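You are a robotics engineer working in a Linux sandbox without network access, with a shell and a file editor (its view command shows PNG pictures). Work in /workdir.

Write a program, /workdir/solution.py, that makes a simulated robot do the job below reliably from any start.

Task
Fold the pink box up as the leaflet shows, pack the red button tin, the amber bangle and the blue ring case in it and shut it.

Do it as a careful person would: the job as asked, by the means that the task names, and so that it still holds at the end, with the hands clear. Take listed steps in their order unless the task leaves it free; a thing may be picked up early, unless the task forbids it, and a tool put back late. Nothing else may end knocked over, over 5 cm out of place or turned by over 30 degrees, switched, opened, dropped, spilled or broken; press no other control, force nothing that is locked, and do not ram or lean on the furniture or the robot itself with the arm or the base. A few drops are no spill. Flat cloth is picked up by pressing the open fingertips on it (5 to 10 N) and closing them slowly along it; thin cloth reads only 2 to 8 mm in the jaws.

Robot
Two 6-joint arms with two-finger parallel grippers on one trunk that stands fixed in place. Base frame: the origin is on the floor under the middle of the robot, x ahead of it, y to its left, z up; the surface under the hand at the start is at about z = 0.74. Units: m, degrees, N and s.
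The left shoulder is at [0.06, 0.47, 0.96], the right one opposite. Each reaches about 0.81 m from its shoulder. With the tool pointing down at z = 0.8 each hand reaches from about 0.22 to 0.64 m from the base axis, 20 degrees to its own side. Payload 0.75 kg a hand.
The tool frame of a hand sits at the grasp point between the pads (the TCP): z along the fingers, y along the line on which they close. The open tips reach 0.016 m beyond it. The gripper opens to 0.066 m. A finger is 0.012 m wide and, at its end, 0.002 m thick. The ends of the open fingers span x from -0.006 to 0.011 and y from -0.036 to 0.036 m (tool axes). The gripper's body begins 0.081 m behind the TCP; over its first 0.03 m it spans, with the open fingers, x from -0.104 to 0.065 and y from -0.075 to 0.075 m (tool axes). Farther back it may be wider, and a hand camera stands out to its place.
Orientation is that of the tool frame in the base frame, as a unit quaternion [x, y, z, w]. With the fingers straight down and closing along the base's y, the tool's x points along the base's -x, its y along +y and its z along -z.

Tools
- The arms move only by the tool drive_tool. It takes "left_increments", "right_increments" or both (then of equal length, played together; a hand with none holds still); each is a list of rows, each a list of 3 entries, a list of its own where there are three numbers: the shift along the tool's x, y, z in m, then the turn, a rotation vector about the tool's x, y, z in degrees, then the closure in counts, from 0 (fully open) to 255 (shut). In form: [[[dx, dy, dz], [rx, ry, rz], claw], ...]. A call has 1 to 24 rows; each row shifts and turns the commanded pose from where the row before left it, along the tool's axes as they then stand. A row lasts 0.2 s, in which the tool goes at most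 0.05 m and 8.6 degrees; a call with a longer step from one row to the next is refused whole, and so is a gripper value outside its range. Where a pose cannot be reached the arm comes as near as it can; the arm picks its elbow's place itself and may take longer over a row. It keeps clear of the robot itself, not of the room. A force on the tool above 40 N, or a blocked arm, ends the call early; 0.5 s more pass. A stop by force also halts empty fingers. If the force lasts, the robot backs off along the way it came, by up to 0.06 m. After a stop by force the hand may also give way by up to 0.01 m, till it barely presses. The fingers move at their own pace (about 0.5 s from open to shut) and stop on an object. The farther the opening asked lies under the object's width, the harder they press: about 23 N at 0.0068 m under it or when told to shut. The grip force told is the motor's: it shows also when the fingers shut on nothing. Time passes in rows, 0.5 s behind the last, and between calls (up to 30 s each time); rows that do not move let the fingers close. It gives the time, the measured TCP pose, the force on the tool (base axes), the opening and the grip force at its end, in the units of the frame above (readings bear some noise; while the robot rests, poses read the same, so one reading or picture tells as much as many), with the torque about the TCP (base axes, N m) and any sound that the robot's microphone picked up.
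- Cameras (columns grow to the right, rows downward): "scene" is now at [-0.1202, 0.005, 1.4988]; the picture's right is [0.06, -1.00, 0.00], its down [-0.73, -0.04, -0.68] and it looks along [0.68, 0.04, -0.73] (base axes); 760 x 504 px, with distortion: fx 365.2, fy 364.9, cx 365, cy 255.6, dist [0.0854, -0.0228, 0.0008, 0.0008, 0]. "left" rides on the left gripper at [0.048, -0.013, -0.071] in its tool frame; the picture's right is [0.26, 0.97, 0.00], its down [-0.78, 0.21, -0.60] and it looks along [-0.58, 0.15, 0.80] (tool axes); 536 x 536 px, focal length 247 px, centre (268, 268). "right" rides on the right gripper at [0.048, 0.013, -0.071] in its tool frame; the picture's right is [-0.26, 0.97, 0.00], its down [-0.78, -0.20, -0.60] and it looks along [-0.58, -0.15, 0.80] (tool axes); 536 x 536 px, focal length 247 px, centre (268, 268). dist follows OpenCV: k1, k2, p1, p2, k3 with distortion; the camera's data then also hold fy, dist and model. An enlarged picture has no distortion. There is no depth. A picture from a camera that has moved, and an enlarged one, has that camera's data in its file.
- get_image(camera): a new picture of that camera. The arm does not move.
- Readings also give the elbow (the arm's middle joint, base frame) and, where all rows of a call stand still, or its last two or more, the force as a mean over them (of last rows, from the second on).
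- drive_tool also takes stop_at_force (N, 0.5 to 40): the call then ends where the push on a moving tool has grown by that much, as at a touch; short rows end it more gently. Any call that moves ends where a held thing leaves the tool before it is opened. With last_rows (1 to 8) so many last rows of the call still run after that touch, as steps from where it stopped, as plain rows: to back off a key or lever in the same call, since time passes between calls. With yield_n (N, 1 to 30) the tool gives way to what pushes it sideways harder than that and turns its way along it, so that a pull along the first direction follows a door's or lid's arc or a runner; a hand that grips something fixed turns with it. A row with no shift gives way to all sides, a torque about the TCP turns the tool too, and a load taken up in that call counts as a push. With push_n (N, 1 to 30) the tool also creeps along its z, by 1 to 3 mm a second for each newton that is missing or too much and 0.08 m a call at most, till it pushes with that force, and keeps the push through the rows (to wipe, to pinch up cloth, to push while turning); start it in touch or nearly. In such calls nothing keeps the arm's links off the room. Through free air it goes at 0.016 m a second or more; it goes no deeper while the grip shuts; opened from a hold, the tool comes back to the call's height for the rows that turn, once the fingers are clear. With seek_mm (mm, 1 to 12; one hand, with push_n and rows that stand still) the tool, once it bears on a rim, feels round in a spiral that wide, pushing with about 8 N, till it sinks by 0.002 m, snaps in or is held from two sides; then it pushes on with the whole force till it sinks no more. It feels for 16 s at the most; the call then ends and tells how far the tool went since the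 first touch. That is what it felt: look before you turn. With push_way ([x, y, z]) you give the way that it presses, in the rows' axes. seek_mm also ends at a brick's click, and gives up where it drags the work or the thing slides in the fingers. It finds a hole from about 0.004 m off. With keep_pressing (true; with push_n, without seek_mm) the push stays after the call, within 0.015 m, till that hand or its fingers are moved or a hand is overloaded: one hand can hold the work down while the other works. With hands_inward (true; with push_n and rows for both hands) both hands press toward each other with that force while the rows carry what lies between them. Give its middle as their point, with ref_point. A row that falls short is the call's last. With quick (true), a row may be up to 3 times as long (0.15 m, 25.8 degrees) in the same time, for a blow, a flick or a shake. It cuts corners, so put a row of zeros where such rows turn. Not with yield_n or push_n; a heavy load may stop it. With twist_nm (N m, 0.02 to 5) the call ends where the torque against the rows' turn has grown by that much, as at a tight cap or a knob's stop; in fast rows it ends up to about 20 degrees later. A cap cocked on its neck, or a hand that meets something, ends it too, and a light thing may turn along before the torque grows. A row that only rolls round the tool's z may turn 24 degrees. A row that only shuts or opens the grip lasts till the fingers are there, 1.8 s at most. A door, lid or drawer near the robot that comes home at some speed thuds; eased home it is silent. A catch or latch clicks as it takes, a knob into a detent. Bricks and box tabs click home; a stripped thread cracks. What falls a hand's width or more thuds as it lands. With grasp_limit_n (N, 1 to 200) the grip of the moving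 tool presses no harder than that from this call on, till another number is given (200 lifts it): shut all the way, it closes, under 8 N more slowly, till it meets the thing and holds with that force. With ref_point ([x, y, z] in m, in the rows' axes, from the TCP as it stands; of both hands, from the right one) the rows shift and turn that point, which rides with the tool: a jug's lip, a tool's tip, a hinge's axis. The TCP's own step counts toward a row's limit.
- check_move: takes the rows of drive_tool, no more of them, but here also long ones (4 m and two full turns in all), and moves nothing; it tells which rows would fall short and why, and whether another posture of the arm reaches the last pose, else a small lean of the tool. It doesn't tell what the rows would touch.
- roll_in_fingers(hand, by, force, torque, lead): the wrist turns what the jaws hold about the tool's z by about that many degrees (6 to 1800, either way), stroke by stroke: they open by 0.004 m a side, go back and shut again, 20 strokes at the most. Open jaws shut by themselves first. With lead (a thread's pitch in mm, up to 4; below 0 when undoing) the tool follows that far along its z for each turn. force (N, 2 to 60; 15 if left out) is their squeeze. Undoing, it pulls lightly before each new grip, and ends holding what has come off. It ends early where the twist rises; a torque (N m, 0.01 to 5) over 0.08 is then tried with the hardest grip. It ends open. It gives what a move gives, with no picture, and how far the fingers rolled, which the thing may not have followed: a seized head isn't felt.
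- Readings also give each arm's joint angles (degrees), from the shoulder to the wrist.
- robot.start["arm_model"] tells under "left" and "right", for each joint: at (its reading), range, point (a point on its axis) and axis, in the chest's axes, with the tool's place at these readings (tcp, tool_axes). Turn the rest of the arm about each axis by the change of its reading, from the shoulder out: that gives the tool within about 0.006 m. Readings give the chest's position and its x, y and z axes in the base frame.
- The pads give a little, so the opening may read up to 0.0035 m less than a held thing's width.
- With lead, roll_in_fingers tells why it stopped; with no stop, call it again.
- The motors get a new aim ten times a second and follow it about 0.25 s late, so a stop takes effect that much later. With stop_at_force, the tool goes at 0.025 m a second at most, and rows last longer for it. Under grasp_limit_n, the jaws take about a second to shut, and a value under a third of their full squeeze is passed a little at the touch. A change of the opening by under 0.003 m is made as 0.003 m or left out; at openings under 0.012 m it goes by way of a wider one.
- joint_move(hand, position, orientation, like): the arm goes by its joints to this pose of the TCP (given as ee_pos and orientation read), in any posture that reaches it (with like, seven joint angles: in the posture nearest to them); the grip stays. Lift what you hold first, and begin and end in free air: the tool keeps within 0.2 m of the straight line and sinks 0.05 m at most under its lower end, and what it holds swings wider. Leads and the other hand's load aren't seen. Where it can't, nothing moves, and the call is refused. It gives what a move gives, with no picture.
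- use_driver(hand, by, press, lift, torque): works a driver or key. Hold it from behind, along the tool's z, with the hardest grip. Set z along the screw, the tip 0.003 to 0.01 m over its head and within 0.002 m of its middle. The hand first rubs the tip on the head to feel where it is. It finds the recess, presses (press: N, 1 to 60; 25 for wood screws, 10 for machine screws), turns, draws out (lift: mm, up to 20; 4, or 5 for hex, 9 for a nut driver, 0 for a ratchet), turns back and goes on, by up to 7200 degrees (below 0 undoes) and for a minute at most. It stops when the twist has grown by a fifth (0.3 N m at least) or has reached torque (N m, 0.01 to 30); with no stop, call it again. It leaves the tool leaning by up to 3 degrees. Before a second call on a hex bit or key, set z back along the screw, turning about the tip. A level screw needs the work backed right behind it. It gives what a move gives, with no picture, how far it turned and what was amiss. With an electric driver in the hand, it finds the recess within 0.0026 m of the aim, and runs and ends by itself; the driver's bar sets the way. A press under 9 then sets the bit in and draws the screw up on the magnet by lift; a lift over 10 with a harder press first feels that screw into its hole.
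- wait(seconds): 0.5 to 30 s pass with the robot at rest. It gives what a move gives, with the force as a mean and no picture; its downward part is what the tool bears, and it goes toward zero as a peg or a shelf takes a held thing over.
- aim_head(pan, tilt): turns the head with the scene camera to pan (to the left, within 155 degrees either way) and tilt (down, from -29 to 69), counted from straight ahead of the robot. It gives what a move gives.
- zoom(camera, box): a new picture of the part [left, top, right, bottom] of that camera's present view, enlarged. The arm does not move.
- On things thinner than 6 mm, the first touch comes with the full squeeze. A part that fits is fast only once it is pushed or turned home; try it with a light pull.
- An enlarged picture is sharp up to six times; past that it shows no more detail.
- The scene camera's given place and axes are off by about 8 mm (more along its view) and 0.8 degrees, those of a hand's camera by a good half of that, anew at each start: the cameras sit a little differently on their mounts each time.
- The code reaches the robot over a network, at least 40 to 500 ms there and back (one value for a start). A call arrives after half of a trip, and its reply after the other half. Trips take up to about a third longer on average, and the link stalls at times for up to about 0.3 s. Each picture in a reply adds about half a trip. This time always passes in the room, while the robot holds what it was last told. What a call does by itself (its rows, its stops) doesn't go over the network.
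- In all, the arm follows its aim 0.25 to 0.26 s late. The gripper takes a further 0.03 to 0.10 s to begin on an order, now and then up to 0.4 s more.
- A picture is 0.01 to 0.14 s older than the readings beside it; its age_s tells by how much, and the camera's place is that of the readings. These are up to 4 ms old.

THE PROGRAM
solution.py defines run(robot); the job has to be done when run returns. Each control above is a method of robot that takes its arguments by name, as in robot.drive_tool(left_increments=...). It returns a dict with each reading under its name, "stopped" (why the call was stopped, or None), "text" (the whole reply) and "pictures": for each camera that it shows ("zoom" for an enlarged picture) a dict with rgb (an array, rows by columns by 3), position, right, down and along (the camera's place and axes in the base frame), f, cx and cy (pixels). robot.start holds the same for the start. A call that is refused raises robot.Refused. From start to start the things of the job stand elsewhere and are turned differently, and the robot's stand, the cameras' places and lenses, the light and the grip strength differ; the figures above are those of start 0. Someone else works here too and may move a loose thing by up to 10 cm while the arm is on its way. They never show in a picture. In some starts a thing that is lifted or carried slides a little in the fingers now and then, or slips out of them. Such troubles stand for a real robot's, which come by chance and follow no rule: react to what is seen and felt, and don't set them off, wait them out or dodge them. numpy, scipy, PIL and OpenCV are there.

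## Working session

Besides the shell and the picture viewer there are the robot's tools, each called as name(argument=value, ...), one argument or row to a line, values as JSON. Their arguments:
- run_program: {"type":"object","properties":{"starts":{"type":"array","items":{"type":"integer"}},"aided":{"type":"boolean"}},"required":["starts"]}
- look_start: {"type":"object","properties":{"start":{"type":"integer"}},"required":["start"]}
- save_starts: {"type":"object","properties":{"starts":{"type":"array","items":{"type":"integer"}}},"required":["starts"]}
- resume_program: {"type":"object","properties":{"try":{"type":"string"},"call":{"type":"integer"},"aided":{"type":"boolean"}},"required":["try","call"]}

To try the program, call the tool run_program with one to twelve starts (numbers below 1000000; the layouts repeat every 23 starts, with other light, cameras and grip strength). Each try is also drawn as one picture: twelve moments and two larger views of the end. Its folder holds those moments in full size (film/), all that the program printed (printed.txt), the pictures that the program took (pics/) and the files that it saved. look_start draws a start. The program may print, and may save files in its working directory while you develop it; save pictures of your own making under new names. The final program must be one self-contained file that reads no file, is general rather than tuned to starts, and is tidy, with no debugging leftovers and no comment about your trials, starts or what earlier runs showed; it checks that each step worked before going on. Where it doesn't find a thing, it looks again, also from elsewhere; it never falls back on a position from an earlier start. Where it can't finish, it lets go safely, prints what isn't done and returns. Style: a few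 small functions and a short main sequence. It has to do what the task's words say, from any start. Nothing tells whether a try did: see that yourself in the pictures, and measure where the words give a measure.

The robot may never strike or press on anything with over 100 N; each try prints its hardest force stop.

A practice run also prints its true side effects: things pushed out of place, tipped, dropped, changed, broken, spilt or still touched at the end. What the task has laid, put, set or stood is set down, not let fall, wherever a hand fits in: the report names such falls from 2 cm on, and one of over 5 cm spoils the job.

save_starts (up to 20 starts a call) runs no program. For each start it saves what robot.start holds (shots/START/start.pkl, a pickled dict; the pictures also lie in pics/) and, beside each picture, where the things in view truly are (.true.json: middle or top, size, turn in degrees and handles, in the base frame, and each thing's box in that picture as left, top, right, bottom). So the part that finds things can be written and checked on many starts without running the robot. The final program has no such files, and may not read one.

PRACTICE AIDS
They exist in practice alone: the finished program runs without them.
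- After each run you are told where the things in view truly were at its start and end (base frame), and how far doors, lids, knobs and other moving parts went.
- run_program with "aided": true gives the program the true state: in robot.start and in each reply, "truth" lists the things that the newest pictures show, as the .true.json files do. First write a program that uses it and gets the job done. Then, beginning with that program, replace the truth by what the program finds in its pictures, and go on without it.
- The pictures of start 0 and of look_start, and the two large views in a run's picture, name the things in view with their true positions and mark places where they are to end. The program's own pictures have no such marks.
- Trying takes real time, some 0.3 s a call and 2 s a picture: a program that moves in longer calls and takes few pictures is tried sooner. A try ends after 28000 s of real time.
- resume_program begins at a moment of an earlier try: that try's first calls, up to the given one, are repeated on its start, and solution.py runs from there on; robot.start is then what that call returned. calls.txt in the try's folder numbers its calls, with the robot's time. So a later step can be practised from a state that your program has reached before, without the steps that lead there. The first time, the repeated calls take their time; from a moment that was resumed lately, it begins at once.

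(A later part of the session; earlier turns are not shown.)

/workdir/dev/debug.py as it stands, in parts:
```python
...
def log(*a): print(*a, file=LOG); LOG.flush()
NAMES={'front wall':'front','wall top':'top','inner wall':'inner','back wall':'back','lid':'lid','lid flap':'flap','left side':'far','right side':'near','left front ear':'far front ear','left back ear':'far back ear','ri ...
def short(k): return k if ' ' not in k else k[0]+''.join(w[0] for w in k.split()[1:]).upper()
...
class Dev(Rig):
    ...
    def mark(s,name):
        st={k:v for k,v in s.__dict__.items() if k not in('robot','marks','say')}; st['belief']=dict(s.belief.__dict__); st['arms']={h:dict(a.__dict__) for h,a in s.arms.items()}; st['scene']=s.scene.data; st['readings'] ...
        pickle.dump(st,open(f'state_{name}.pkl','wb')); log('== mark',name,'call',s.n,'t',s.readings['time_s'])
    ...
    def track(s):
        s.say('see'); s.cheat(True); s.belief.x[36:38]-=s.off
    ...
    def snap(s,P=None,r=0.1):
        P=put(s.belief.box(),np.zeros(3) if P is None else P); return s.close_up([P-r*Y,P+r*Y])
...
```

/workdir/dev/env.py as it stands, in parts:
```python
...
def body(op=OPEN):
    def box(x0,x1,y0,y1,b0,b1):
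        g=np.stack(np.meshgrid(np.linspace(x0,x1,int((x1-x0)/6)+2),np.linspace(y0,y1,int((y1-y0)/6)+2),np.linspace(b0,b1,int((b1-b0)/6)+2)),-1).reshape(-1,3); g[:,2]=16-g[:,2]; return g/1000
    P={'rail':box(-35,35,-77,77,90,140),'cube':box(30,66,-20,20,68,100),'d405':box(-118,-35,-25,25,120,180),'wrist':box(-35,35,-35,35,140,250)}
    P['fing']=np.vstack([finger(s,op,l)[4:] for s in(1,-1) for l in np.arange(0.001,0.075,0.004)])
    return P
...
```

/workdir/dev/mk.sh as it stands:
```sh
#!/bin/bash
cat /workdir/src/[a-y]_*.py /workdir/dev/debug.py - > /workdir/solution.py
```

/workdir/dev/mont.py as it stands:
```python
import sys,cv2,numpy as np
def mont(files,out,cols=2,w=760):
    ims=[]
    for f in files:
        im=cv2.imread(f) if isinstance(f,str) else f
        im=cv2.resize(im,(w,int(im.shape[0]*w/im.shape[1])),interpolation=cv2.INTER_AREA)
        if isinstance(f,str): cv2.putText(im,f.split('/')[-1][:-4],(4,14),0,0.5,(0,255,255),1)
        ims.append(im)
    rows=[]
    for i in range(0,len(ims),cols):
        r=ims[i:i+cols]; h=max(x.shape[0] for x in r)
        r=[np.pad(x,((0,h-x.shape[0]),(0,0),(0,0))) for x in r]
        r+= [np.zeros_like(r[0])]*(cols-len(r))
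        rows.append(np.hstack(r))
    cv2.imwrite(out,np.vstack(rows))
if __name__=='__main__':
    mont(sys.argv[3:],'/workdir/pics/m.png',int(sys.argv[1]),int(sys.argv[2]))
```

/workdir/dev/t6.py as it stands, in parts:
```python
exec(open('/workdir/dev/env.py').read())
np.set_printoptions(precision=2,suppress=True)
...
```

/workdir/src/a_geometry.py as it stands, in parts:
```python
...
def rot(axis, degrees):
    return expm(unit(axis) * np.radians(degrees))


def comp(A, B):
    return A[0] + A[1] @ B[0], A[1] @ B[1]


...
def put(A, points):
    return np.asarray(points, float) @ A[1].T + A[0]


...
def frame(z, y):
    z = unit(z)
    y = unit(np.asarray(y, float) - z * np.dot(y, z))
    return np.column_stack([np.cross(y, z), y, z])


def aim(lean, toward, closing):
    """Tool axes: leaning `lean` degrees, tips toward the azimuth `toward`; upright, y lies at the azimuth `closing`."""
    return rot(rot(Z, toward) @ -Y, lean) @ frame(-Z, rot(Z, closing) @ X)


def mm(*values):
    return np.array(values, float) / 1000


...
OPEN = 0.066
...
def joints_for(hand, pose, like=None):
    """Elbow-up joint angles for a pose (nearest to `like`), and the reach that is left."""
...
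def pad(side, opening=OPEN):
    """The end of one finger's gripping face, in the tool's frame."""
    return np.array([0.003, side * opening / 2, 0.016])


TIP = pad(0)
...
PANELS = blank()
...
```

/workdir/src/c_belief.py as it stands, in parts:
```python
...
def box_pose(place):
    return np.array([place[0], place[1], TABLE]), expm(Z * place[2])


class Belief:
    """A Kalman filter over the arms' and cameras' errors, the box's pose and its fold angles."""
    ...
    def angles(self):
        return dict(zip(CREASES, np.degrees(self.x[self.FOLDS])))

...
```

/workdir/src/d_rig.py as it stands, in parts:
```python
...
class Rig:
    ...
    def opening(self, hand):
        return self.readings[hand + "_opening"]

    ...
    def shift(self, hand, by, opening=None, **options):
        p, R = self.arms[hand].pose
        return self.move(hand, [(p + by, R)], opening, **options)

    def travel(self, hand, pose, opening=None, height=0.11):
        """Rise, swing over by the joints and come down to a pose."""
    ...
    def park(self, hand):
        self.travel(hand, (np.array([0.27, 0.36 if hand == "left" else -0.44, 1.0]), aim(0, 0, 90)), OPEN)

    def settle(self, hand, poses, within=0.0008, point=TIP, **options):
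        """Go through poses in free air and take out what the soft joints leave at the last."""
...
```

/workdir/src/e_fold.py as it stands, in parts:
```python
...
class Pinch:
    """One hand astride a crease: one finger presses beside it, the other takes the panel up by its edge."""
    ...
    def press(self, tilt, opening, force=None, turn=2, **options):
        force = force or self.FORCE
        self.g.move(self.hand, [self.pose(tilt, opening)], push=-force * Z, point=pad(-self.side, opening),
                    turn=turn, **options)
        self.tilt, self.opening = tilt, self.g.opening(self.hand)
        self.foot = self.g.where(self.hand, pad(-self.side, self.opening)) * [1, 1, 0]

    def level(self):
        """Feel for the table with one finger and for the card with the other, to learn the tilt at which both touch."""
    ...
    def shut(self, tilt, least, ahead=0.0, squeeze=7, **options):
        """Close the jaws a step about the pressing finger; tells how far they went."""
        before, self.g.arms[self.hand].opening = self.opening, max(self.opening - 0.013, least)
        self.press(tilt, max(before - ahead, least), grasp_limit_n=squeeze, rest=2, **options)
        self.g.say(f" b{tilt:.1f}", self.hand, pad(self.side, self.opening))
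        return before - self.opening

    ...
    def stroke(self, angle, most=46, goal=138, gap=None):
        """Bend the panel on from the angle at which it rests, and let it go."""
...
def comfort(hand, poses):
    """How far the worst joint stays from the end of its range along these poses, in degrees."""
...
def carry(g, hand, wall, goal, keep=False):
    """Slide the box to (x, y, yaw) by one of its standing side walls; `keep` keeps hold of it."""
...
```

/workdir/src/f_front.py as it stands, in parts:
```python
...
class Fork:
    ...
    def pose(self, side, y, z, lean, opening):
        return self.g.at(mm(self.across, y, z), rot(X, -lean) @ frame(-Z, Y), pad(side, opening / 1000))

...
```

View /workdir/pics/m.png

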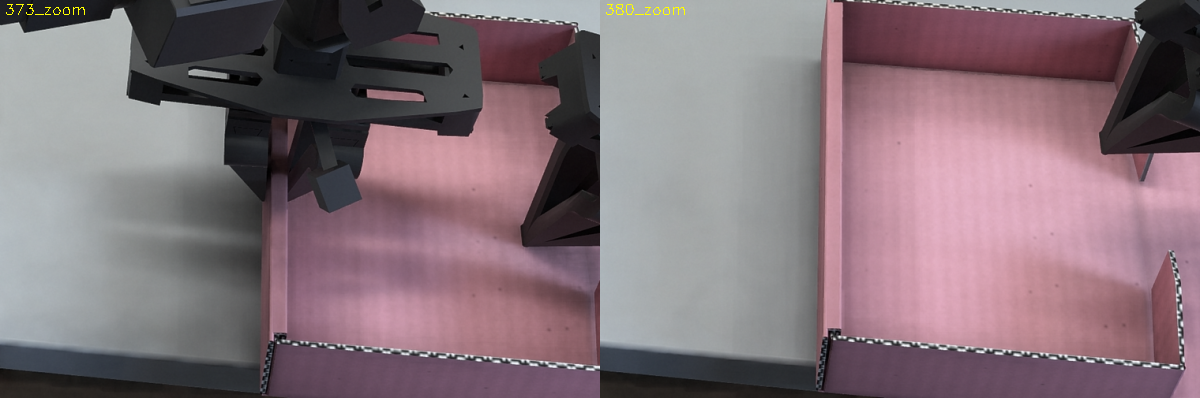

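View /workdir/runs/050_start5/film.png

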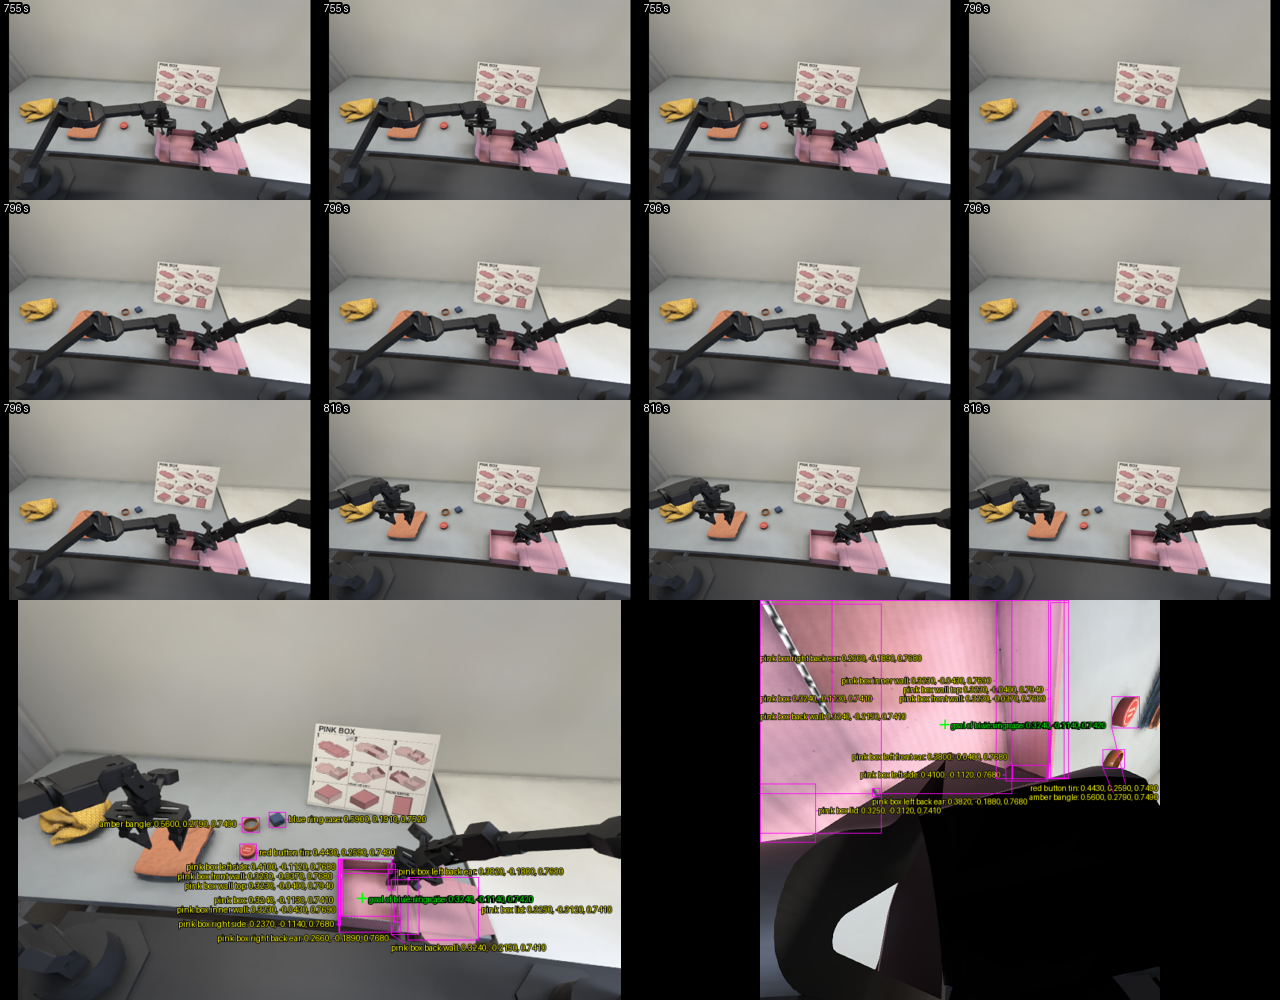

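```bash
cd /workdir; cat > /tmp/k1.py <<'E'
exec(open('/workdir/dev/env.py').read())
def pin(box,name,along,side,gap=0.016):
    _,at,out,_=PANELS[name]; cr=at+along*abs(np.cross(Z,out)); P=[]
    for tilt,op in ((-5,.066),(10,.064),(25,.05),(36,.035),(46,.02)):
        axes=rot(np.cross(out,Z),tilt)@frame(-Z,side*out)
        P.append(comp(box_pose(box),(cr-gap*out-axes@pad(-side,op),axes)))
    return P
for name,along in(('far wing',-.214),('near wing',-.214),('flap',0)):
  for side in (1,-1):
    for x in (.34,.385):
      o=f'{name} {side} x={x}:'
      for y in(-.12,-.06,-.02,.04):
        P=pin([x,y,0],name,along,side); Q=[joints_for('right',p) for p in P]
        minx=min(put(p,np.vstack(list(body(.04).values())))[:,0][put(p,np.vstack(list(body(.04).values())))[:,2]<.845].min() for p in P)
        o+=f" | y{y} c{comfort('right',P):.0f} q5 {min(q[0][4] for q in Q):.0f} r{min(q[1] for q in Q)*1000:.0f} x{minx:.2f}"
      print(o)
E
python3 /tmp/k1.py; grep -l "wing" runs/*/log.txt | head; grep -h "W=" runs/02*/log.txt runs/01*/log.txt | head -40 | cut -c1-150
```

```text
far wing 1 x=0.34: | y-0.12 c-88 q5 11 r186 x0.26 | y-0.06 c-79 q5 17 r163 x0.26 | y-0.02 c-71 q5 21 r145 x0.26 | y0.04 c-58 q5 28 r112 x0.26
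far wing 1 x=0.385: | y-0.12 c-83 q5 13 r143 x0.30 | y-0.06 c-73 q5 19 r123 x0.30 | y-0.02 c-65 q5 22 r105 x0.30 | y0.04 c-52 q5 27 r75 x0.30
far wing -1 x=0.34: | y-0.12 c35 q5 12 r184 x0.26 | y-0.06 c32 q5 18 r161 x0.26 | y-0.02 c30 q5 22 r142 x0.26 | y0.04 c25 q5 28 r108 x0.26
far wing -1 x=0.385: | y-0.12 c30 q5 13 r141 x0.30 | y-0.06 c27 q5 19 r120 x0.30 | y-0.02 c24 q5 23 r102 x0.30 | y0.04 c18 q5 28 r71 x0.30
near wing 1 x=0.34: | y-0.12 c28 q5 14 r213 x0.15 | y-0.06 c28 q5 19 r188 x0.15 | y-0.02 c26 q5 23 r167 x0.15 | y0.04 c22 q5 30 r132 x0.15
near wing 1 x=0.385: | y-0.12 c27 q5 17 r171 x0.20 | y-0.06 c24 q5 22 r148 x0.20 | y-0.02 c21 q5 26 r130 x0.20 | y0.04 c17 q5 32 r97 x0.20
near wing -1 x=0.34: | y-0.12 c27 q5 13 r215 x0.15 | y-0.06 c24 q5 19 r191 x0.15 | y-0.02 c20 q5 23 r171 x0.15 | y0.04 c16 q5 29 r136 x0.15
near wing -1 x=0.385: | y-0.12 c27 q5 17 r173 x0.20 | y-0.06 c24 q5 22 r151 x0.20 | y-0.02 c22 q5 26 r133 x0.20 | y0.04 c17 q5 32 r100 x0.20
flap 1 x=0.34: | y-0.12 c-73 q5 25 r231 x0.22 | y-0.06 c6 q5 25 r190 x0.22 | y-0.02 c14 q5 27 r160 x0.22 | y0.04 c19 q5 30 r112 x0.22
flap 1 x=0.385: | y-0.12 c-67 q5 30 r197 x0.26 | y-0.06 c5 q5 31 r159 x0.26 | y-0.02 c12 q5 32 r131 x0.26 | y0.04 c15 q5 35 r86 x0.26
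flap -1 x=0.34: | y-0.12 c32 q5 25 r227 x0.28 | y-0.06 c28 q5 26 r186 x0.28 | y-0.02 c25 q5 27 r156 x0.28 | y0.04 c18 q5 30 r109 x0.28
flap -1 x=0.385: | y-0.12 c29 q5 31 r192 x0.32 | y-0.06 c25 q5 31 r154 x0.32 | y-0.02 c21 q5 33 r126 x0.32 | y0.04 c14 q5 35 r82 x0.32
runs/030_start5/log.txt
41 b0      r [-138.8  -41.6   -1.2] F[-1. -2.  3.] op47/4 near=8.9 back=2.6 nW=1.1 box[-5  2 14]0 9
43 off     r [-114.1  -36.2   58.2] F[-1.  1. -2.] op66/0 near=17 nW=1.1 box[5 2 1]0 
51 hold    l [50.7 54.4 10. ] F[-7.  4. 20.] op65/0 near=17 nW=1.1 box[-3  0  1]0 
52 under   r [-159.9  -39.    42.4] F[0. 1. 1.] op0/26 near=17 nW=1.1 box[-3  0  1]0 
53 a40     r [-148.3  -42.8   58.9] F[-1. -1. -2.] op0/26 near=17 nW=1.1 box[-3  0  1]0 
54  back   r [-156.5  -43.4   42.8] F[-0.  1.  1.] op0/25 near=17 nW=1.1 box[-3  0  1]0 
55 a60     r [-137.4  -41.9   68.9] F[ 1.  0. -2.] op0/26 near=17 nW=1.1 box[-3  0  1]0 
56  back   r [-156.1  -44.2   42.9] F[1. 2. 2.] op0/26 near=17 nW=1.1 box[-2  0  1]0 
57 a80     r [-124.4  -43.6   73.6] F[-0. -1. -1.] op0/26 near=17 nW=1.1 box[-2  0  1]0 
58  back   r [-151.9  -44.4   52.9] F[-0.  0.  0.] op0/26 near=17 nW=1.1 box[-2  0  1]0 
59 a100    r [-109.7  -42.9   75. ] F[-1. -3.  0.] op0/26 near=17 nW=1.1 box[-2  0  1]0 
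60  back   r [-142.4  -43.6   64.6] F[0. 1. 2.] op0/26 near=17 nW=1.1 box[-2  0  1]0 
61 a120    r [-95.6 -42.9  71.3] F[-2. -3.  1.] op0/26 near=17 nW=1.1 box[-2  0  1]0 
62  back   r [-129.1  -41.9   72.2] F[ 1.  3. -2.] op0/26 near=17 nW=1.1 box[-2  0  1]0 
63 a135    r [-86.5 -42.2  64.9] F[-1. -3.  2.] op0/26 near=17 nW=1.1 box[-2  0  1]0 
64  back   r [-119.5  -41.6   75.8] F[ 1.  4. -1.] op0/26 near=17 nW=1.1 box[-2  0  1]0 
65 wait    near=17 nW=1.1 box[-2  0  1]0 
51 hold    l [-20.8 167.2   5.2] F[-1.  0. 16.] op66/0 near=17 nW=1.1 box[-3  1  1]0 
52 under   r [-131.8   -0.6    2.5] F[-3. -4.  1.] op66/0 near=18 nW=1.1 box[-3  1  1]0 
53 a40     r [-127.2   -0.    17.9] F[-1.  0. -3.] op66/0 near=32 back=-1.2 nW=1.1 box[-3  1  3]0 1
54  back   r [-130.8    0.     2.7] F[0. 1. 2.] op66/0 near=23 nW=1.1 box[-3  1  1]0 
55 a60     r [-119.     3.3   30.1] F[-4. -5. -0.] op66/0 near=46 inner=1.1 top=1.0 back=-1.6 nW=1.1 box[-3  1  6]0 2
56  back   r [-130.3    0.2    2.9] F[0. 1. 1.] op66/0 near=23 nW=1.1 front=-0.6 box[-3  1  2]0 
57 a80     r [-105.1    3.9   35.5] F[-5. -5.  1.] op66/0 near=64 back=-1.5 nW=1.1 box[-2  1  3]0 1
58  back   r [-126.4    0.2   14.4] F[1. 1. 1.] op66/0 near=31 nW=1.1 front=-0.8 box[-2  1  2]0 
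59 a100    r [-88.7   4.8  36.3] F[-5. -5.  1.] op66/0 near=84 nW=1.1 box[-2  1  1]0 
60  back   r [-115.9   -0.6   25.8] F[ 3.  5. -2.] op66/0 near=49 nW=1.1 box[-2  1  1]0 
61 a120    r [-70.8   4.4  33.5] F[-5. -4.  2.] op66/0 near=113 nW=1.1 box[-2  1  1]0 
62  back   r [-101.7   -1.3   34. ] F[ 3.  5. -1.] op66/0 near=68 nW=1.1 box[-2  1  1]0 
63 a135    r [-59.8   2.9  26.2] F[-4. -4.  3.] op66/0 near=134 nW=1.1 box[-2  1  1]0 
64  back   r [-91.1  -0.8  36.6] F[ 3.  6. -1.] op66/0 near=81 nW=1.1 box[-2  1  1]0 
65 wait    near=81 nW=1.1 box[-2  1  1]0 
67  back   r [-135.5   -1.5   29. ] F[ 2.  5. -2.] op66/0 near=70 nW=1.1 box[-2  1  1]0 
68 wait    near=70 nW=1.1 box[-2  1  1]0 
69 a135    r [-58.3   1.   25.8] F[-4. -5.  3.] op66/0 near=136 nW=1.1 box[-2  1  1]0 
70  back   r [-136.6   -2.4   30.1] F[ 1.  5. -2.] op66/0 near=75 nBE=-0.7 nFE=-0.7 nW=1.1 box[-2  1  1]0 
71 a135    r [-58.2   0.2  25.9] F[-4. -4.  2.] op66/0 near=136 nBE=-0.7 nFE=-0.7 nW=1.1 box[-2  1  1]0 
72 wait    near=138 nBE=-2.2 nFE=-2.1 nW=1.1 box[-2  1  1]0 
73  back   r [-135.2   -3.7   30.3] F[ 2.  5. -2.] op66/0 near=82 nBE=-1.2 nFE=-1.3 nW=1.1 box[-2  1  1]0 
74 a135    r [-57.8  -1.3  25.9] F[-4. -5.  3.] op66/0 near=136 nBE=-1.2 nFE=-1.2 nW=1.1 box[-2  1  1]0 
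```

```bash
cd /workdir; cut -c1-130 runs/030_start5/log.txt | head -70; ls runs/030_start5; 
```

```text
far 7 20 0
b0 0.6 a=3.3 rel 0.2 op 61.9/6.7 A[ 77.9 -20.8   1.1] F[ 4.  4. 16.] S[-3.9 -0.9] box0.353
b4 4.0 a=7.5 rel -0.0 op 61.6/6.3 A[ 77.9 -20.9   1. ] F[ 4.  4. 15.] S[-3.6 -1.2] box0.353
b8 8.2 a=12.5 rel 0.2 op 61.6/5.2 A[ 77.5 -20.9   1.2] F[ 5.  4. 13.] S[-4.  -3.9] box0.353
b11 10.9 a=15.7 rel 0.5 op 61.2/4.2 A[ 77.5 -21.1   1.5] F[ 5.  6. 13.] S[-4.8 -4.5] box0.353
b14 13.8 a=19.1 rel 0.4 op 60.8/8.9 A[ 77.  -21.4   1.4] F[ 6.  5. 13.] S[-4.1 -6.3] box0.352
b17 16.8 a=22.6 rel 0.4 op 60.5/8.1 A[ 76.8 -21.5   1.5] F[ 6.  5. 14.] S[-3.8 -6.4] box0.352
b20 19.5 a=25.7 rel 0.6 op 60.5/7.0 A[ 76.  -22.    1.6] F[ 6.  4. 13.] S[-3.8 -7. ] box0.352
b24 23.4 a=30.3 rel 0.8 op 59.8/5.6 A[ 76.2 -22.    1.8] F[ 5.  5. 13.] S[-3.6 -7.3] box0.352
b28 26.5 a=9.7 rel 10.6 op 35.3/0.2 A[ 78.8 -22.6   2.1] F[-0. -0.  8.] S[ 0.1 -2.4] box0.353
45 see     far=10 box[-1  0  1]-1 
far 16 28 0
b0 0.6 a=12.8 rel -9.0 op 60.5/15.5 A[ 77.7 -20.6   0.8] F[ 2.  3. 25.] S[-2.5  1.8] box0.355
b4 4.2 a=17.4 rel -9.1 op 60.1/14.6 A[ 77.5 -20.5   0.9] F[ 4.  4. 23.] S[-3.2 -1.6] box0.355
b8 8.4 a=20.9 rel -8.5 op 52.9/8.0 A[ 81.4 -21.4   1.2] F[ 6.  5. 18.] S[-4.2 -6. ] box0.352
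b11 11.0 a=23.2 rel -8.3 op 48.2/15.8 A[ 82.1 -23.1   1.9] F[ 9.  5. 19.] S[-3.9 -9.5] box0.349
b14 13.7 a=26.1 rel -8.1 op 47.9/14.4 A[ 80.6 -24.1   2.3] F[ 8.  5. 19.] S[-4.5 -9. ] box0.347
b17 16.7 a=29.0 rel -8.0 op 47.9/14.4 A[ 79.9 -24.3   2.4] F[ 8.  6. 20.] S[ -4.8 -10.4] box0.347
b20 19.6 a=32.1 rel -8.1 op 47.5/14.4 A[ 79.7 -24.    2.6] F[ 8.  5. 22.] S[ -3.6 -11.7] box0.346
b24 23.2 a=35.6 rel -7.8 op 47.5/14.0 A[ 79.3 -24.3   2.8] F[ 9.  6. 21.] S[ -4.5 -12.8] box0.346
b28 27.2 a=39.6 rel -7.6 op 47.5/14.8 A[ 78.8 -24.3   2.9] F[ 5.  3. 24.] S[ -1.3 -12.1] box0.346
b32 30.8 a=43.3 rel -7.6 op 47.5/14.1 A[ 78.8 -24.1   2.9] F[ 6.  3. 24.] S[ -1.7 -13.9] box0.346
b36 34.6 a=47.0 rel -7.0 op 47.5/14.4 A[ 78.6 -23.9   3.2] F[ 2. -0. 28.] S[  1.1 -13.8] box0.346
b40 38.3 a=50.8 rel -6.7 op 47.5/13.8 A[ 78.1 -23.9   3.3] F[ 1. -1. 33.] S[  2.1 -17.4] box0.346
b45 43.1 a=55.7 rel -6.3 op 47.5/14.0 A[ 78.  -23.6   3.4] F[ 1. -2. 34.] S[  2.6 -20.4] box0.346
68 see     far=27 box[-19   1   1]-1 
far wing 7 20 -4
b0 0.4 a=3.3 rel -0.1 op 60.5/6.9 A[  65. -215.    1.] F[-6.  1. 19.] S[-0.8  9.5] box0.34
b4 4.6 a=8.9 rel 0.0 op 60.5/6.6 A[  64.8 -214.8    1. ] F[-5.  0. 18.] S[-0.1  7.7] box0.34
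b8 8.6 a=0.2 rel 8.8 op 43.6/0.0 A[  71.3 -214.8    1.4] F[-1.  3.  5.] S[-2.3  1. ] box0.344
83 see      box[ 2 -1  1]1 
== mark end call 83 t 161.1
calls.txt
film
film.png
log.txt
printed.txt
solution.py
state_end.pkl
```

```bash
cd /workdir; dev/mk.sh <<'E'
def main(g):
    g.park('right'); g.snap(mm(0,-100,0),0.2); g.track()
    for name,along,side,x,goal in(('far wing',-.214,-1,.35,160),('near wing',-.214,1,.395,160),('flap',0,-1,.37,165)):
        for i in range(7):
            st=np.array([x,-0.03,0])
            if np.linalg.norm((g.belief.x[Belief.BOX]-st)*[1,1,.15])>0.018:
                carry(g,'right','far',st); g.snap(mm(0,-100,0),0.2); g.track()
            Pinch(g,'right',name,along,0.0443,side).stroke(g.belief.angles[name],goal=goal)
            g.snap(mm(0,-100,0),0.2); g.track()
            if g.belief.angles[name]>80: break
        g.mark(name.replace(' ','_'))
    g.park('right'); g.snap(mm(0,-100,0),0.2); g.track()
E
```

```text
(no output)
```

resume_program(
  try="050_start5",
  call=324,
  aided=true,
)

```text
start 5: the program ran to its end; ended at 1247 s after 211 calls; force stops 0; side effects: none; picture: runs/051_start5/film.png
truly, at the start (base frame, m): pink box middle [0.416, -0.016, 0.741], turned 178.0 degrees; red button tin middle [0.443, 0.259, 0.749], turned -97.0 degrees; pink box inside top [0.416, -0.017, 0.742], turned 178.0 degrees; amber bangle middle [0.56, 0.279, 0.749], turned -93.0 degrees; blue ring case middle [0.59, 0.191, 0.752], turned 130.0 degrees; pink box right side middle [0.303, -0.012, 0.741], turned to -0.0 degrees (shut 90.0, open 0.0); pink box right back ear middle [0.3, -0.114, 0.741], turned to 0.0 degrees (shut 90.0, open 0.0); pink box inner wall middle [0.421, 0.144, 0.741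], turned to -0.0 degrees (shut 90.0, open 0.0); small folded orange t-shirt middle [0.44, 0.485, 0.771], turned -89.0 degrees; pink box wall top middle [0.42, 0.115, 0.741], turned to -0.0 degrees (shut 90.0, open 0.0); pink box right front ear middle [0.307, 0.09, 0.741], turned to -0.0 degrees (shut 90.0, open 0.0); pink box back wall middle [0.412, -0.118, 0.741], turned to -0.0 degrees (shut 90.0, open 0.0); pink box right lid wing middle [0.307, -0.215, 0.741], turned to 0.0 degrees (shut 90.0, open 0.0); small folded blue t-shirt middle [0.443, 0.489, 0.75], turned -91.0 degrees; pink box front wall middle [0.419, 0.086, 0.741], turned to -0.0 degrees (shut 90.0, open 0.0); pink box lid middle [0.409, -0.215, 0.741], turned to 0.0 degrees (shut 90.0, open 0.0)
truly, at the end (base frame, m): pink box middle [0.36, -0.029, 0.741], turned -179.0 degrees; red button tin middle [0.443, 0.259, 0.749], turned -97.0 degrees; pink box inside top [0.361, -0.031, 0.743], turned -179.0 degrees; amber bangle middle [0.56, 0.279, 0.749], turned -93.0 degrees; blue ring case middle [0.59, 0.191, 0.752], turned 130.0 degrees; pink box lid flap middle [0.366, -0.3, 0.763], turned to 89.4 degrees (shut 90.0, open 0.0); small folded orange t-shirt middle [0.44, 0.485, 0.771], turned -89.0 degrees; pink box right lid wing middle [0.282, -0.234, 0.761], turned to 87.9 degrees (shut 90.0, open 0.0); small folded blue t-shirt middle [0.443, 0.489, 0.75], turned -91.0 degrees; pink box lid middle [0.365, -0.229, 0.741], turned to 0.0 degrees (shut 90.0, open 0.0); pink box left lid wing middle [0.467, -0.23, 0.741], turned to 0.7 degrees (shut 90.0, open 0.0); pink box wall top middle [0.359, 0.044, 0.794], turned to 81.5 degrees (shut 90.0, open 0.0); pink box right front ear middle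 [0.302, 0.042, 0.768], turned to 89.6 degrees (shut 90.0, open 0.0); pink box front wall middle [0.359, 0.046, 0.768], turned to 89.5 degrees (shut 90.0, open 0.0); pink box right back ear middle [0.304, -0.106, 0.768], turned to 85.1 degrees (shut 90.0, open 0.0); pink box inner wall middle [0.359, 0.04, 0.769], turned to 97.6 degrees (shut 90.0, open 0.0)
truly, parts that move: pink box right side turns from 90 (shut) to 0 (open) degrees: -0 at the start, -0 to 89 on the way, 88.9 at the end; pink box right back ear turns from 90 (shut) to 0 (open) degrees: 0 at the start, 0 to 85.3 on the way, 85.1 at the end; pink box inner wall turns from 90 (shut) to 0 (open) degrees: -0 at the start, -0 to 107.4 on the way, 97.6 at the end; pink box wall top turns from 90 (shut) to 0 (open) degrees: -0 at the start, -0 to 87.8 on the way, 81.5 at the end; pink box right front ear turns from 90 (shut) to 0 (open) degrees: -0 at the start, -0 to 110.7 on the way, 89.6 at the end; pink box back wall turns from 90 (shut) to 0 (open) degrees: -0 at the start, -0.9 to 1.5 on the way, -0 at the end; pink box right lid wing turns from 90 (shut) to 0 (open) degrees: 0 at the start, -0.1 to 147.7 on the way, 87.9 at the end; pink box front wall turns from 90 (shut) to 0 (open) degrees: -0 at the start, -0 to 92.3 on the way, 89.5 at the end
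```

```bash
cd /workdir; cut -c1-120 runs/051*/log.txt
```

```text
326 see      box[-4  1  1]0 
338 see      box[-5  0  1]0 
348  b-2.9  r [ 130.5 -214.5   -1.5] F[ 1.  1. 16.] op62/3  box[-2  0  1]0 
349  b10.0  r [ 118.5 -214.2    9.7] F[-3.  0. 12.] op49/1  box[-1  0  1]0 
349 held     box[-1  0  1]0 
352 see      box[-2  1  1]0 
361  b-3.0  r [ 130.5 -214.1   -1.2] F[ 2. -1. 13.] op62/6  box[-2  1  1]0 
362  b10.0  r [ 118.9 -214.     9.8] F[-1. -0. 14.] op49/0  box[0 1 1]1 
362 held     box[0 1 1]1 
365 see      box[-1  1  1]1 
373  b-3.2  r [ 128.1 -213.9   -1.5] F[ 2.  1. 15.] op58/12  box[-2  0  1]0 
374  b10.0  r [ 115.7 -214.     9.2] F[-1.  0.  9.] op44/0  box[0 0 1]0 
374 held     box[0 0 1]0 
377 see      box[-1  0  1]0 
386  b-3.1  r [ 128.5 -214.4   -1.1] F[ 4.  2. 12.] op60/12  box[-3  1  1]0 
387  b10.0  r [ 118.6 -214.1   10. ] F[-1.  1.  9.] op49/0  box[-2  1  1]0 
387 held     box[-2  1  1]0 
390 see      box[-3  1  1]0 
399  b-3.4  r [ 130.2 -214.6   -1.5] F[ 4.  2. 12.] op60/5  box[-2  1  1]0 
400  b10.0  r [ 118.5 -214.1    9.3] F[-2.  0. 12.] op46/2  box[-1  1  1]1 
400 held     box[-1  1  1]1 
403 see      box[-1  1  1]0 
411  b-3.2  r [ 130.5 -214.9   -1.1] F[ 3.  1. 13.] op61/7  box[-3  1  1]1 
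412  b10.0  r [ 120.4 -214.4   10.1] F[-3.  0.  9.] op50/0  box[-2  1  1]1 
412 held     box[-2  1  1]1 
415 see      box[-2  1  1]1 
424  b-2.9  r [ 127.5 -215.1   -1.2] F[-1.  0. 16.] op60/6  box[-3  1  1]0 
425  b10.0  r [ 115.7 -215.1    9.7] F[-2.  0.  5.] op47/1  box[-1  1  1]0 
425 held     box[-1  1  1]0 
428 see      box[-3  1  1]0 
== mark far_wing call 428 t 1003.8
442 see      box[-5 -1  1]1 
452  b-1.5  r [-128.9 -214.6   -0.2] F[-5. -2. 22.] op64/5  box[-5  1  1]0 
453  b10.0  r [-118.2 -214.6   10. ] F[ 1. -2. 16.] op53/0  box[-6  1  1]0 
453 held     box[-6  1  1]0 
456 see      box[-4  2  1]0 
465  b-2.9  r [-130.6 -215.7   -1.1] F[-7. -2. 25.] op56/5  box[-4  1  1]-1 
466  b10.0  r [-128.6 -216.    10.3] F[-3. -3. 18.] op55/6 nW=15 box[-5  1  1]-1 
468  b20.7  r [-124.9 -216.1   19.4] F[-6. -3. 20.] op54/6 nW=27 box[-5  1  1]-1 
469  b32.2  r [-119.2 -216.3   28.2] F[-7. -4. 23.] op52/5 nW=41 box[-5  1  1]-1 
470  b46.0  r [-109.6 -216.6   36.4] F[-9. -5. 28.] op50/5 nW=57 box[-5  1  1]-1 
471 held     box[-4  1  1]-1 
474 see     nW=31 box[-3  1  1]-1 
481  b-0.7  r [-121.8 -219.4    0.8] F[5. 4. 8.] op53/2  box[-7  0  1]0 
482  b10.0  r [-111.8 -220.1    8.1] F[ 2. -1. 12.] op41/4 nW=59 box[-8  0  1]0 
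484 wiped   r [ -76.1 -220.4    6.6] F[-9. -5. 22.] op7/0 nW=148 box[-8  0  1]0 
485 held     box[-8  0  1]0 
488 see     nW=88 box[-7  1  1]0 
== mark near_wing call 488 t 1136.1
502 see      box[-5  4  1]1 
511  b-2.6  r [   0.8 -319.4   -1.1] F[-3. -5. 21.] op59/4  box[-4 -2  1]0 
512  b10.0  r [   0.8 -317.7   11.2] F[-5. -3. 21.] op58/7 flap=17 box[-4 -2  1]0 
514  b20.7  r [   1.  -313.7   21.1] F[-5. -4. 21.] op57/2 flap=31 box[-4 -2  1]0 
515  b32.2  r [   0.9 -307.1   29.8] F[-4. -5. 24.] op55/5 flap=44 box[-4 -2  1]0 
516  b46.0  r [   1.  -297.2   37.6] F[-5. -6. 25.] op51/6 flap=61 box[-4 -2  1]0 
517 held     box[-4 -2  1]0 
520 see     flap=33 box[-3 -2  1]0 
527  b-0.7  r [  -5.8 -308.3    0.9] F[4. 4. 6.] op53/3 flap=36 box[-5 -1  1]-1 
529 wiped   r [  -5.4 -262.3    7.3] F[-5. -8. 24.] op7/5 flap=150 box[-5 -2  1]-1 
530 held     box[-5 -2  1]-1 
533 see     flap=89 box[-10   1   1]0 
== mark flap call 533 t 1242.2
535 see      box[-4  1  1]0 
== mark end call 535 t 1246.2
```

```bash
cd /workdir; cp runs/050_start5/state_end.pkl dev/state_front.pkl; cp runs/051_start5/state_end.pkl dev/state.pkl; dev/mk.sh <<'E'
def trial(g,force,sq,steps):
    p=Pinch(g,'right','far wing',-.214,0.0443,-1); hand='right'; p.FORCE=force; log('force',force,'sq',sq)
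    gap=0.0177
    p.foot, p.opening = p.crease - gap * p.out, OPEN
    g.travel(hand, p.pose(-2, p.opening, 0.065), p.opening)
    g.settle(hand, [p.pose(-4.5, p.opening, 0.008)])
    p.level()
    p.press(p.flat - 0.8, p.opening, step=0.002)
    log('  foot',(p.foot*1000).round(1),'flat',round(p.flat,1),'h',round(p.height*1000,1))
    p.shut(p.tilt, gap, 0.004, squeeze=sq)
    for t in steps:
        if p.shut(t,gap,squeeze=sq,turn=1.5)>0.008: break
    g.arms[hand].opening = min(g.opening(hand) + 0.003, OPEN)
    p.press(p.tilt, OPEN, 10, openings=[OPEN], grasp_limit_n=200, rest=2)
    g.shift(hand, 0.065 * Z); g.snap(mm(0,-100,0),0.2); g.track()
def main(g):
    trial(g,18,5,(-2,-1,0,1,2.5,4,6))
    trial(g,26,5,(-2,-1,0,1,2.5,4,6))
    trial(g,26,9,(-2,-1,0,1,2.5,4,6))
    trial(g,18,9,(-2,-1,0,1,2.5,4,6))
E
```

```text
(no output)
```

resume_program(
  try="051_start5",
  call=535,
  aided=true,
)

```text
start 5: the program ran to its end; ended at 1373 s after 77 calls; force stops 0; side effects: none; picture: runs/052_start5/film.png
truly, at the start (base frame, m): pink box middle [0.416, -0.016, 0.741], turned 178.0 degrees; red button tin middle [0.443, 0.259, 0.749], turned -97.0 degrees; pink box inside top [0.416, -0.017, 0.742], turned 178.0 degrees; amber bangle middle [0.56, 0.279, 0.749], turned -93.0 degrees; blue ring case middle [0.59, 0.191, 0.752], turned 130.0 degrees; pink box right side middle [0.303, -0.012, 0.741], turned to -0.0 degrees (shut 90.0, open 0.0); pink box right back ear middle [0.3, -0.114, 0.741], turned to 0.0 degrees (shut 90.0, open 0.0); pink box inner wall middle [0.421, 0.144, 0.741], turned to -0.0 degrees (shut 90.0, open 0.0); small folded orange t-shirt middle [0.44, 0.485, 0.771], turned -89.0 degrees; pink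 box wall top middle [0.42, 0.115, 0.741], turned to -0.0 degrees (shut 90.0, open 0.0); pink box right front ear middle [0.307, 0.09, 0.741], turned to -0.0 degrees (shut 90.0, open 0.0); pink box back wall middle [0.412, -0.118, 0.741], turned to -0.0 degrees (shut 90.0, open 0.0); pink box right lid wing middle [0.307, -0.215, 0.741], turned to 0.0 degrees (shut 90.0, open 0.0); small folded blue t-shirt middle [0.443, 0.489, 0.75], turned -91.0 degrees; pink box front wall middle [0.419, 0.086, 0.741], turned to -0.0 degrees (shut 90.0, open 0.0); pink box lid middle [0.409, -0.215, 0.741], turned to 0.0 degrees (shut 90.0, open 0.0)
truly, at the end (base frame, m): pink box middle [0.364, -0.03, 0.741], turned -179.0 degrees; red button tin middle [0.443, 0.259, 0.749], turned -97.0 degrees; pink box inside top [0.364, -0.032, 0.743], turned -179.0 degrees; amber bangle middle [0.56, 0.279, 0.749], turned -93.0 degrees; blue ring case middle [0.59, 0.191, 0.752], turned 130.0 degrees; pink box left lid wing middle [0.47, -0.231, 0.741], turned to 0.5 degrees (shut 90.0, open 0.0); pink box lid middle [0.368, -0.23, 0.741], turned to 0.0 degrees (shut 90.0, open 0.0); pink box lid flap middle [0.369, -0.301, 0.763], turned to 89.3 degrees (shut 90.0, open 0.0); pink box left back ear middle [0.423, -0.105, 0.768], turned to 84.1 degrees (shut 90.0, open 0.0); pink box back wall middle [0.366, -0.132, 0.741], turned to -0.0 degrees (shut 90.0, open 0.0); pink box right lid wing middle [0.285, -0.235, 0.761], turned to 87.8 degrees (shut 90.0, open 0.0); pink box right back ear middle [0.307, -0.107, 0.768], turned to 85.0 degrees (shut 90.0, open 0.0); pink box left side middle [0.45, -0.029, 0.768], turned to 89.1 degrees (shut 90.0, open 0.0); pink box right side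 middle [0.277, -0.032, 0.768], turned to 88.8 degrees (shut 90.0, open 0.0); pink box left front ear middle [0.42, 0.044, 0.768], turned to 89.6 degrees (shut 90.0, open 0.0); pink box wall top middle [0.362, 0.043, 0.794], turned to 81.5 degrees (shut 90.0, open 0.0)
truly, parts that move: pink box right side turns from 90 (shut) to 0 (open) degrees: -0 at the start, -0 to 89 on the way, 88.8 at the end; pink box right back ear turns from 90 (shut) to 0 (open) degrees: 0 at the start, 0 to 85.2 on the way, 85 at the end; pink box inner wall turns from 90 (shut) to 0 (open) degrees: -0 at the start, -0 to 97.6 on the way, 97.6 at the end; pink box wall top turns from 90 (shut) to 0 (open) degrees: -0 at the start, -0 to 81.5 on the way, 81.5 at the end; pink box right front ear turns from 90 (shut) to 0 (open) degrees: -0 at the start, -0 to 89.6 on the way, 89.6 at the end; pink box back wall turns from 90 (shut) to 0 (open) degrees: -0 at the start, -0.9 to 0.7 on the way, -0 at the end; pink box right lid wing turns from 90 (shut) to 0 (open) degrees: 0 at the start, -0.1 to 147.7 on the way, 87.8 at the end; pink box front wall turns from 90 (shut) to 0 (open) degrees: -0 at the start, -0 to 89.5 on the way, 89.5 at the end
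```

```bash
cd /workdir; cut -c1-120 runs/052*/log.txt
```

```text
force 18 sq 5
  foot [  66.5 -214.9    0. ] flat -2.5 h 0.8
545  b-3.3  r [ 130.8 -214.4   -1.3] F[ 5.  3. 11.] op61/4  box[-2  0  1]0 
546  b-2.0  r [ 130.9 -214.4   -0.5] F[-1.  1. 14.] op61/4  box[-2  0  1]0 
547  b-1.0  r [ 130.8 -214.8    0.3] F[ 0.  0. 14.] op61/4 fW=2.7 box[-2  0  1]0 
548  b0.0   r [ 130.9 -214.5    1.8] F[ 2.  2. 14.] op60/4 fW=4.7 box[-2  0  1]0 
549  b1.0   r [ 130.8 -214.5    2.7] F[ 1.  1. 13.] op60/4 fW=5.9 box[-2  0  1]0 
550  b2.5   r [ 130.4 -214.5    4.1] F[ 2.  2. 13.] op60/3 fW=7.6 box[-2  0  1]0 
551  b4.0   r [ 130.6 -214.5    5.8] F[ 2.  1. 12.] op60/3 fW=9 box[-2  0  1]0 
552  b6.0   r [ 121.  -214.2    6.4] F[-2. -1. 12.] op49/1  box[0 0 1]1 
555 see      box[-1  1  1]0 
force 26 sq 5
  foot [  66.1 -214.6    0. ] flat -2.9 h 1.0
564  b-3.7  r [ 130.3 -214.5   -1.6] F[ 1.  1. 22.] op63/4  box[-3  0  1]1 
565  b-2.0  r [ 130.3 -214.4   -0.8] F[-1.  1. 20.] op63/4  box[-3  0  1]1 
566  b-1.0  r [ 130.4 -214.5    0.8] F[ 0.  2. 21.] op63/4 fW=4.1 box[-3  0  1]1 
567  b0.0   r [ 130.3 -214.5    1.7] F[ 1.  1. 21.] op62/3 fW=5.1 box[-3  0  1]1 
568  b1.0   r [ 130.1 -214.3    3. ] F[ 2.  1. 20.] op62/3 fW=6.6 box[-3  0  1]1 
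569  b2.5   r [ 129.8 -214.5    4.4] F[ 2.  0. 19.] op62/6 fW=8.4 box[-3  0  1]1 
570  b4.0   r [ 129.7 -214.4    6. ] F[ 4.  2. 19.] op62/6 fW=10 box[-3  0  1]1 
571  b6.0   r [ 129.2 -214.     8.4] F[ 4.  1. 17.] op62/6 fW=13 box[-3  0  1]1 
574 see      box[-3  0  1]1 
force 26 sq 9
  foot [  65.6 -214.9    0. ] flat -2.1 h 0.7
583  b-2.9  r [ 125.7 -214.5   -1.4] F[-2.  0. 24.] op59/5  box[-4  1  1]0 
584  b-2.0  r [ 125.6 -214.5   -0.5] F[-1. -1. 22.] op59/9  box[-4  1  1]0 
585  b-1.0  r [ 125.6 -214.5    0.5] F[ 0.  0. 22.] op59/9 fW=3.0 box[-4  1  1]0 
586  b0.0   r [ 125.4 -214.4    1.5] F[-0.  1. 20.] op59/10 fW=4.2 box[-4  1  1]0 
587  b1.0   r [ 125.4 -214.6    2.5] F[-0.  0. 21.] op59/8 fW=5.5 box[-4  1  1]0 
588  b2.5   r [ 125.2 -214.3    4.1] F[ 2.  2. 19.] op59/9 fW=7.7 box[-4  1  1]0 
589  b4.0   r [ 125.1 -214.3    5.2] F[ 3.  2. 18.] op59/8 fW=9 box[-4  1  1]0 
590  b6.0   r [ 124.7 -214.3    7.8] F[ 3.  2. 17.] op58/7 fW=12 box[-4  1  1]0 
593 see      box[-4  1  1]-1 
force 18 sq 9
  foot [  63.8 -215.2    0. ] flat -2.2 h 0.9
602  b-3.0  r [ 128.9 -214.9   -1.3] F[ 2.  2. 13.] op64/9  box[-4  1  1]0 
603  b-2.0  r [ 128.7 -214.7   -0.7] F[ 1.  1. 14.] op64/9  box[-4  1  1]0 
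604  b-1.0  r [ 128.8 -214.7   -0. ] F[-0.  2. 14.] op64/10 fW=3.1 box[-4  1  1]0 
605  b0.0   r [ 128.6 -214.5    1.6] F[ 1.  2. 13.] op64/9 fW=4.9 box[-4  1  1]0 
606  b1.0   r [ 128.6 -214.5    2.6] F[ 3.  2. 12.] op64/8 fW=6.1 box[-4  1  1]0 
607  b2.5   r [ 128.3 -214.4    4.8] F[ 4.  1. 13.] op64/8 fW=8.5 box[-4  1  1]0 
608  b4.0   r [ 128.1 -214.5    6. ] F[ 3.  2. 11.] op64/7 fW=10 box[-4  1  1]0 
609  b6.0   r [ 127.3 -214.6    8.2] F[ 4.  3. 10.] op63/7 fW=13 box[-4  1  1]0 
612 see      box[-4  1  1]0 
== mark end call 612 t 1371.9
```

```bash
cd /workdir; cat > /tmp/k2.py <<'E'
exec(open('/workdir/dev/env.py').read())
def rep(tag,h,P):
    Q=[joints_for(h,P[0])]
    for p in P[1:]: Q.append(joints_for(h,p,Q[-1][0]))
    q=np.array([a[0] for a in Q])
    print(tag,f"c{comfort(h,P):.0f} q5 {q[:,4].min():.0f}..{q[:,4].max():.0f} q4 {q[:,3].min():.0f}..{q[:,3].max():.0f} q6 {q[:,5].min():.0f}..{q[:,5].max():.0f} r{min(a[1] for a in Q)*1000:.0f}")
for box in([.36,-.03,0],[.36,-.07,0],[.33,-.05,0]):
    B=box_pose(box); at=lambda p,a:comp(B,(p-a@TIP,a)); print(box)
    for lean in(35,46):
      for cl in(0,180,90,270):
        a=aim(lean,-90,cl); rep(f' left lean{lean} cl{cl} D405 z{(a@-X)[2]:.1f}','left',[at(mm(0,72,55),a)])
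    for cl in(90,270):
        rep(f' stick {cl}','right',[at(mm(0,v,z),aim(l,90,cl)) for v,z,l in((-270,45,55),(-230,60,55),(-160,140,55),(-77,105,46),(-20,105,40),(40,55,35))])
        rep(f' flap {cl}','right',[comp(B,comp((mm(0,-75.7,0),rot(X,-t)),(mm(0,-195,30)-aim(0,0,cl)@TIP,aim(0,0,cl)))) for t in(0,20,40,60)])
E
python3 /tmp/k2.py
```

```text
[0.36, -0.03, 0]
 left lean35 cl0 D405 z0.6 c37 q5 30..30 q4 52..52 q6 -87..-87 r177
 left lean35 cl180 D405 z-0.6 c37 q5 30..30 q4 54..54 q6 91..91 r180
 left lean35 cl90 D405 z0.0 c37 q5 31..31 q4 53..53 q6 2..2 r176
 left lean35 cl270 D405 z-0.0 c-3 q5 30..30 q4 53..53 q6 -178..-178 r180
 left lean46 cl0 D405 z0.7 c37 q5 32..32 q4 82..82 q6 -118..-118 r199
 left lean46 cl180 D405 z-0.7 c36 q5 33..33 q4 84..84 q6 60..60 r201
 left lean46 cl90 D405 z0.0 c36 q5 33..33 q4 82..82 q6 -29..-29 r198
 left lean46 cl270 D405 z-0.0 c25 q5 32..32 q4 84..84 q6 150..150 r202
 stick 90 c32 q5 32..58 q4 45..80 q6 -66..15 r138
 flap 90 c-2 q5 39..128 q4 -36..0 q6 29..55 r34
 stick 270 c-19 q5 31..58 q4 46..81 q6 113..194 r142
 flap 270 c-1 q5 38..127 q4 -35..0 q6 -150..-124 r37
[0.36, -0.07, 0]
 left lean35 cl0 D405 z0.6 c33 q5 31..31 q4 47..47 q6 -77..-77 r147
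 left lean35 cl180 D405 z-0.6 c33 q5 31..31 q4 48..48 q6 101..101 r151
 left lean35 cl90 D405 z0.0 c33 q5 31..31 q4 47..47 q6 12..12 r147
 left lean35 cl270 D405 z-0.0 c7 q5 31..31 q4 48..48 q6 -168..-168 r151
 left lean46 cl0 D405 z0.7 c33 q5 30..30 q4 78..78 q6 -110..-110 r171
 left lean46 cl180 D405 z-0.7 c33 q5 31..31 q4 80..80 q6 68..68 r174
 left lean46 cl90 D405 z0.0 c33 q5 31..31 q4 78..78 q6 -20..-20 r170
 left lean46 cl270 D405 z-0.0 c16 q5 30..30 q4 80..80 q6 159..159 r174
 stick 90 c36 q5 31..60 q4 51..74 q6 -67..5 r168
 flap 90 c6 q5 37..120 q4 -35..0 q6 23..54 r67
 stick 270 c-10 q5 30..60 q4 52..75 q6 112..185 r172
 flap 270 c6 q5 36..120 q4 -34..0 q6 -156..-125 r70
[0.33, -0.05, 0]
 left lean35 cl0 D405 z0.6 c38 q5 27..27 q4 53..53 q6 -84..-84 r182
 left lean35 cl180 D405 z-0.6 c38 q5 27..27 q4 54..54 q6 94..94 r186
 left lean35 cl90 D405 z0.0 c38 q5 27..27 q4 53..53 q6 5..5 r182
 left lean35 cl270 D405 z-0.0 c0 q5 27..27 q4 54..54 q6 -175..-175 r186
 left lean46 cl0 D405 z0.7 c37 q5 29..29 q4 87..87 q6 -119..-119 r206
 left lean46 cl180 D405 z-0.7 c37 q5 29..29 q4 89..89 q6 58..58 r209
 left lean46 cl90 D405 z0.0 c37 q5 29..29 q4 87..87 q6 -30..-30 r205
 left lean46 cl270 D405 z-0.0 c26 q5 29..29 q4 89..89 q6 149..149 r209
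 stick 90 c37 q5 28..58 q4 51..80 q6 -71..9 r173
 flap 90 c4 q5 35..122 q4 -31..0 q6 29..58 r66
 stick 270 c-13 q5 27..58 q4 52..81 q6 108..188 r176
 flap 270 c4 q5 34..122 q4 -31..0 q6 -151..-121 r69
```

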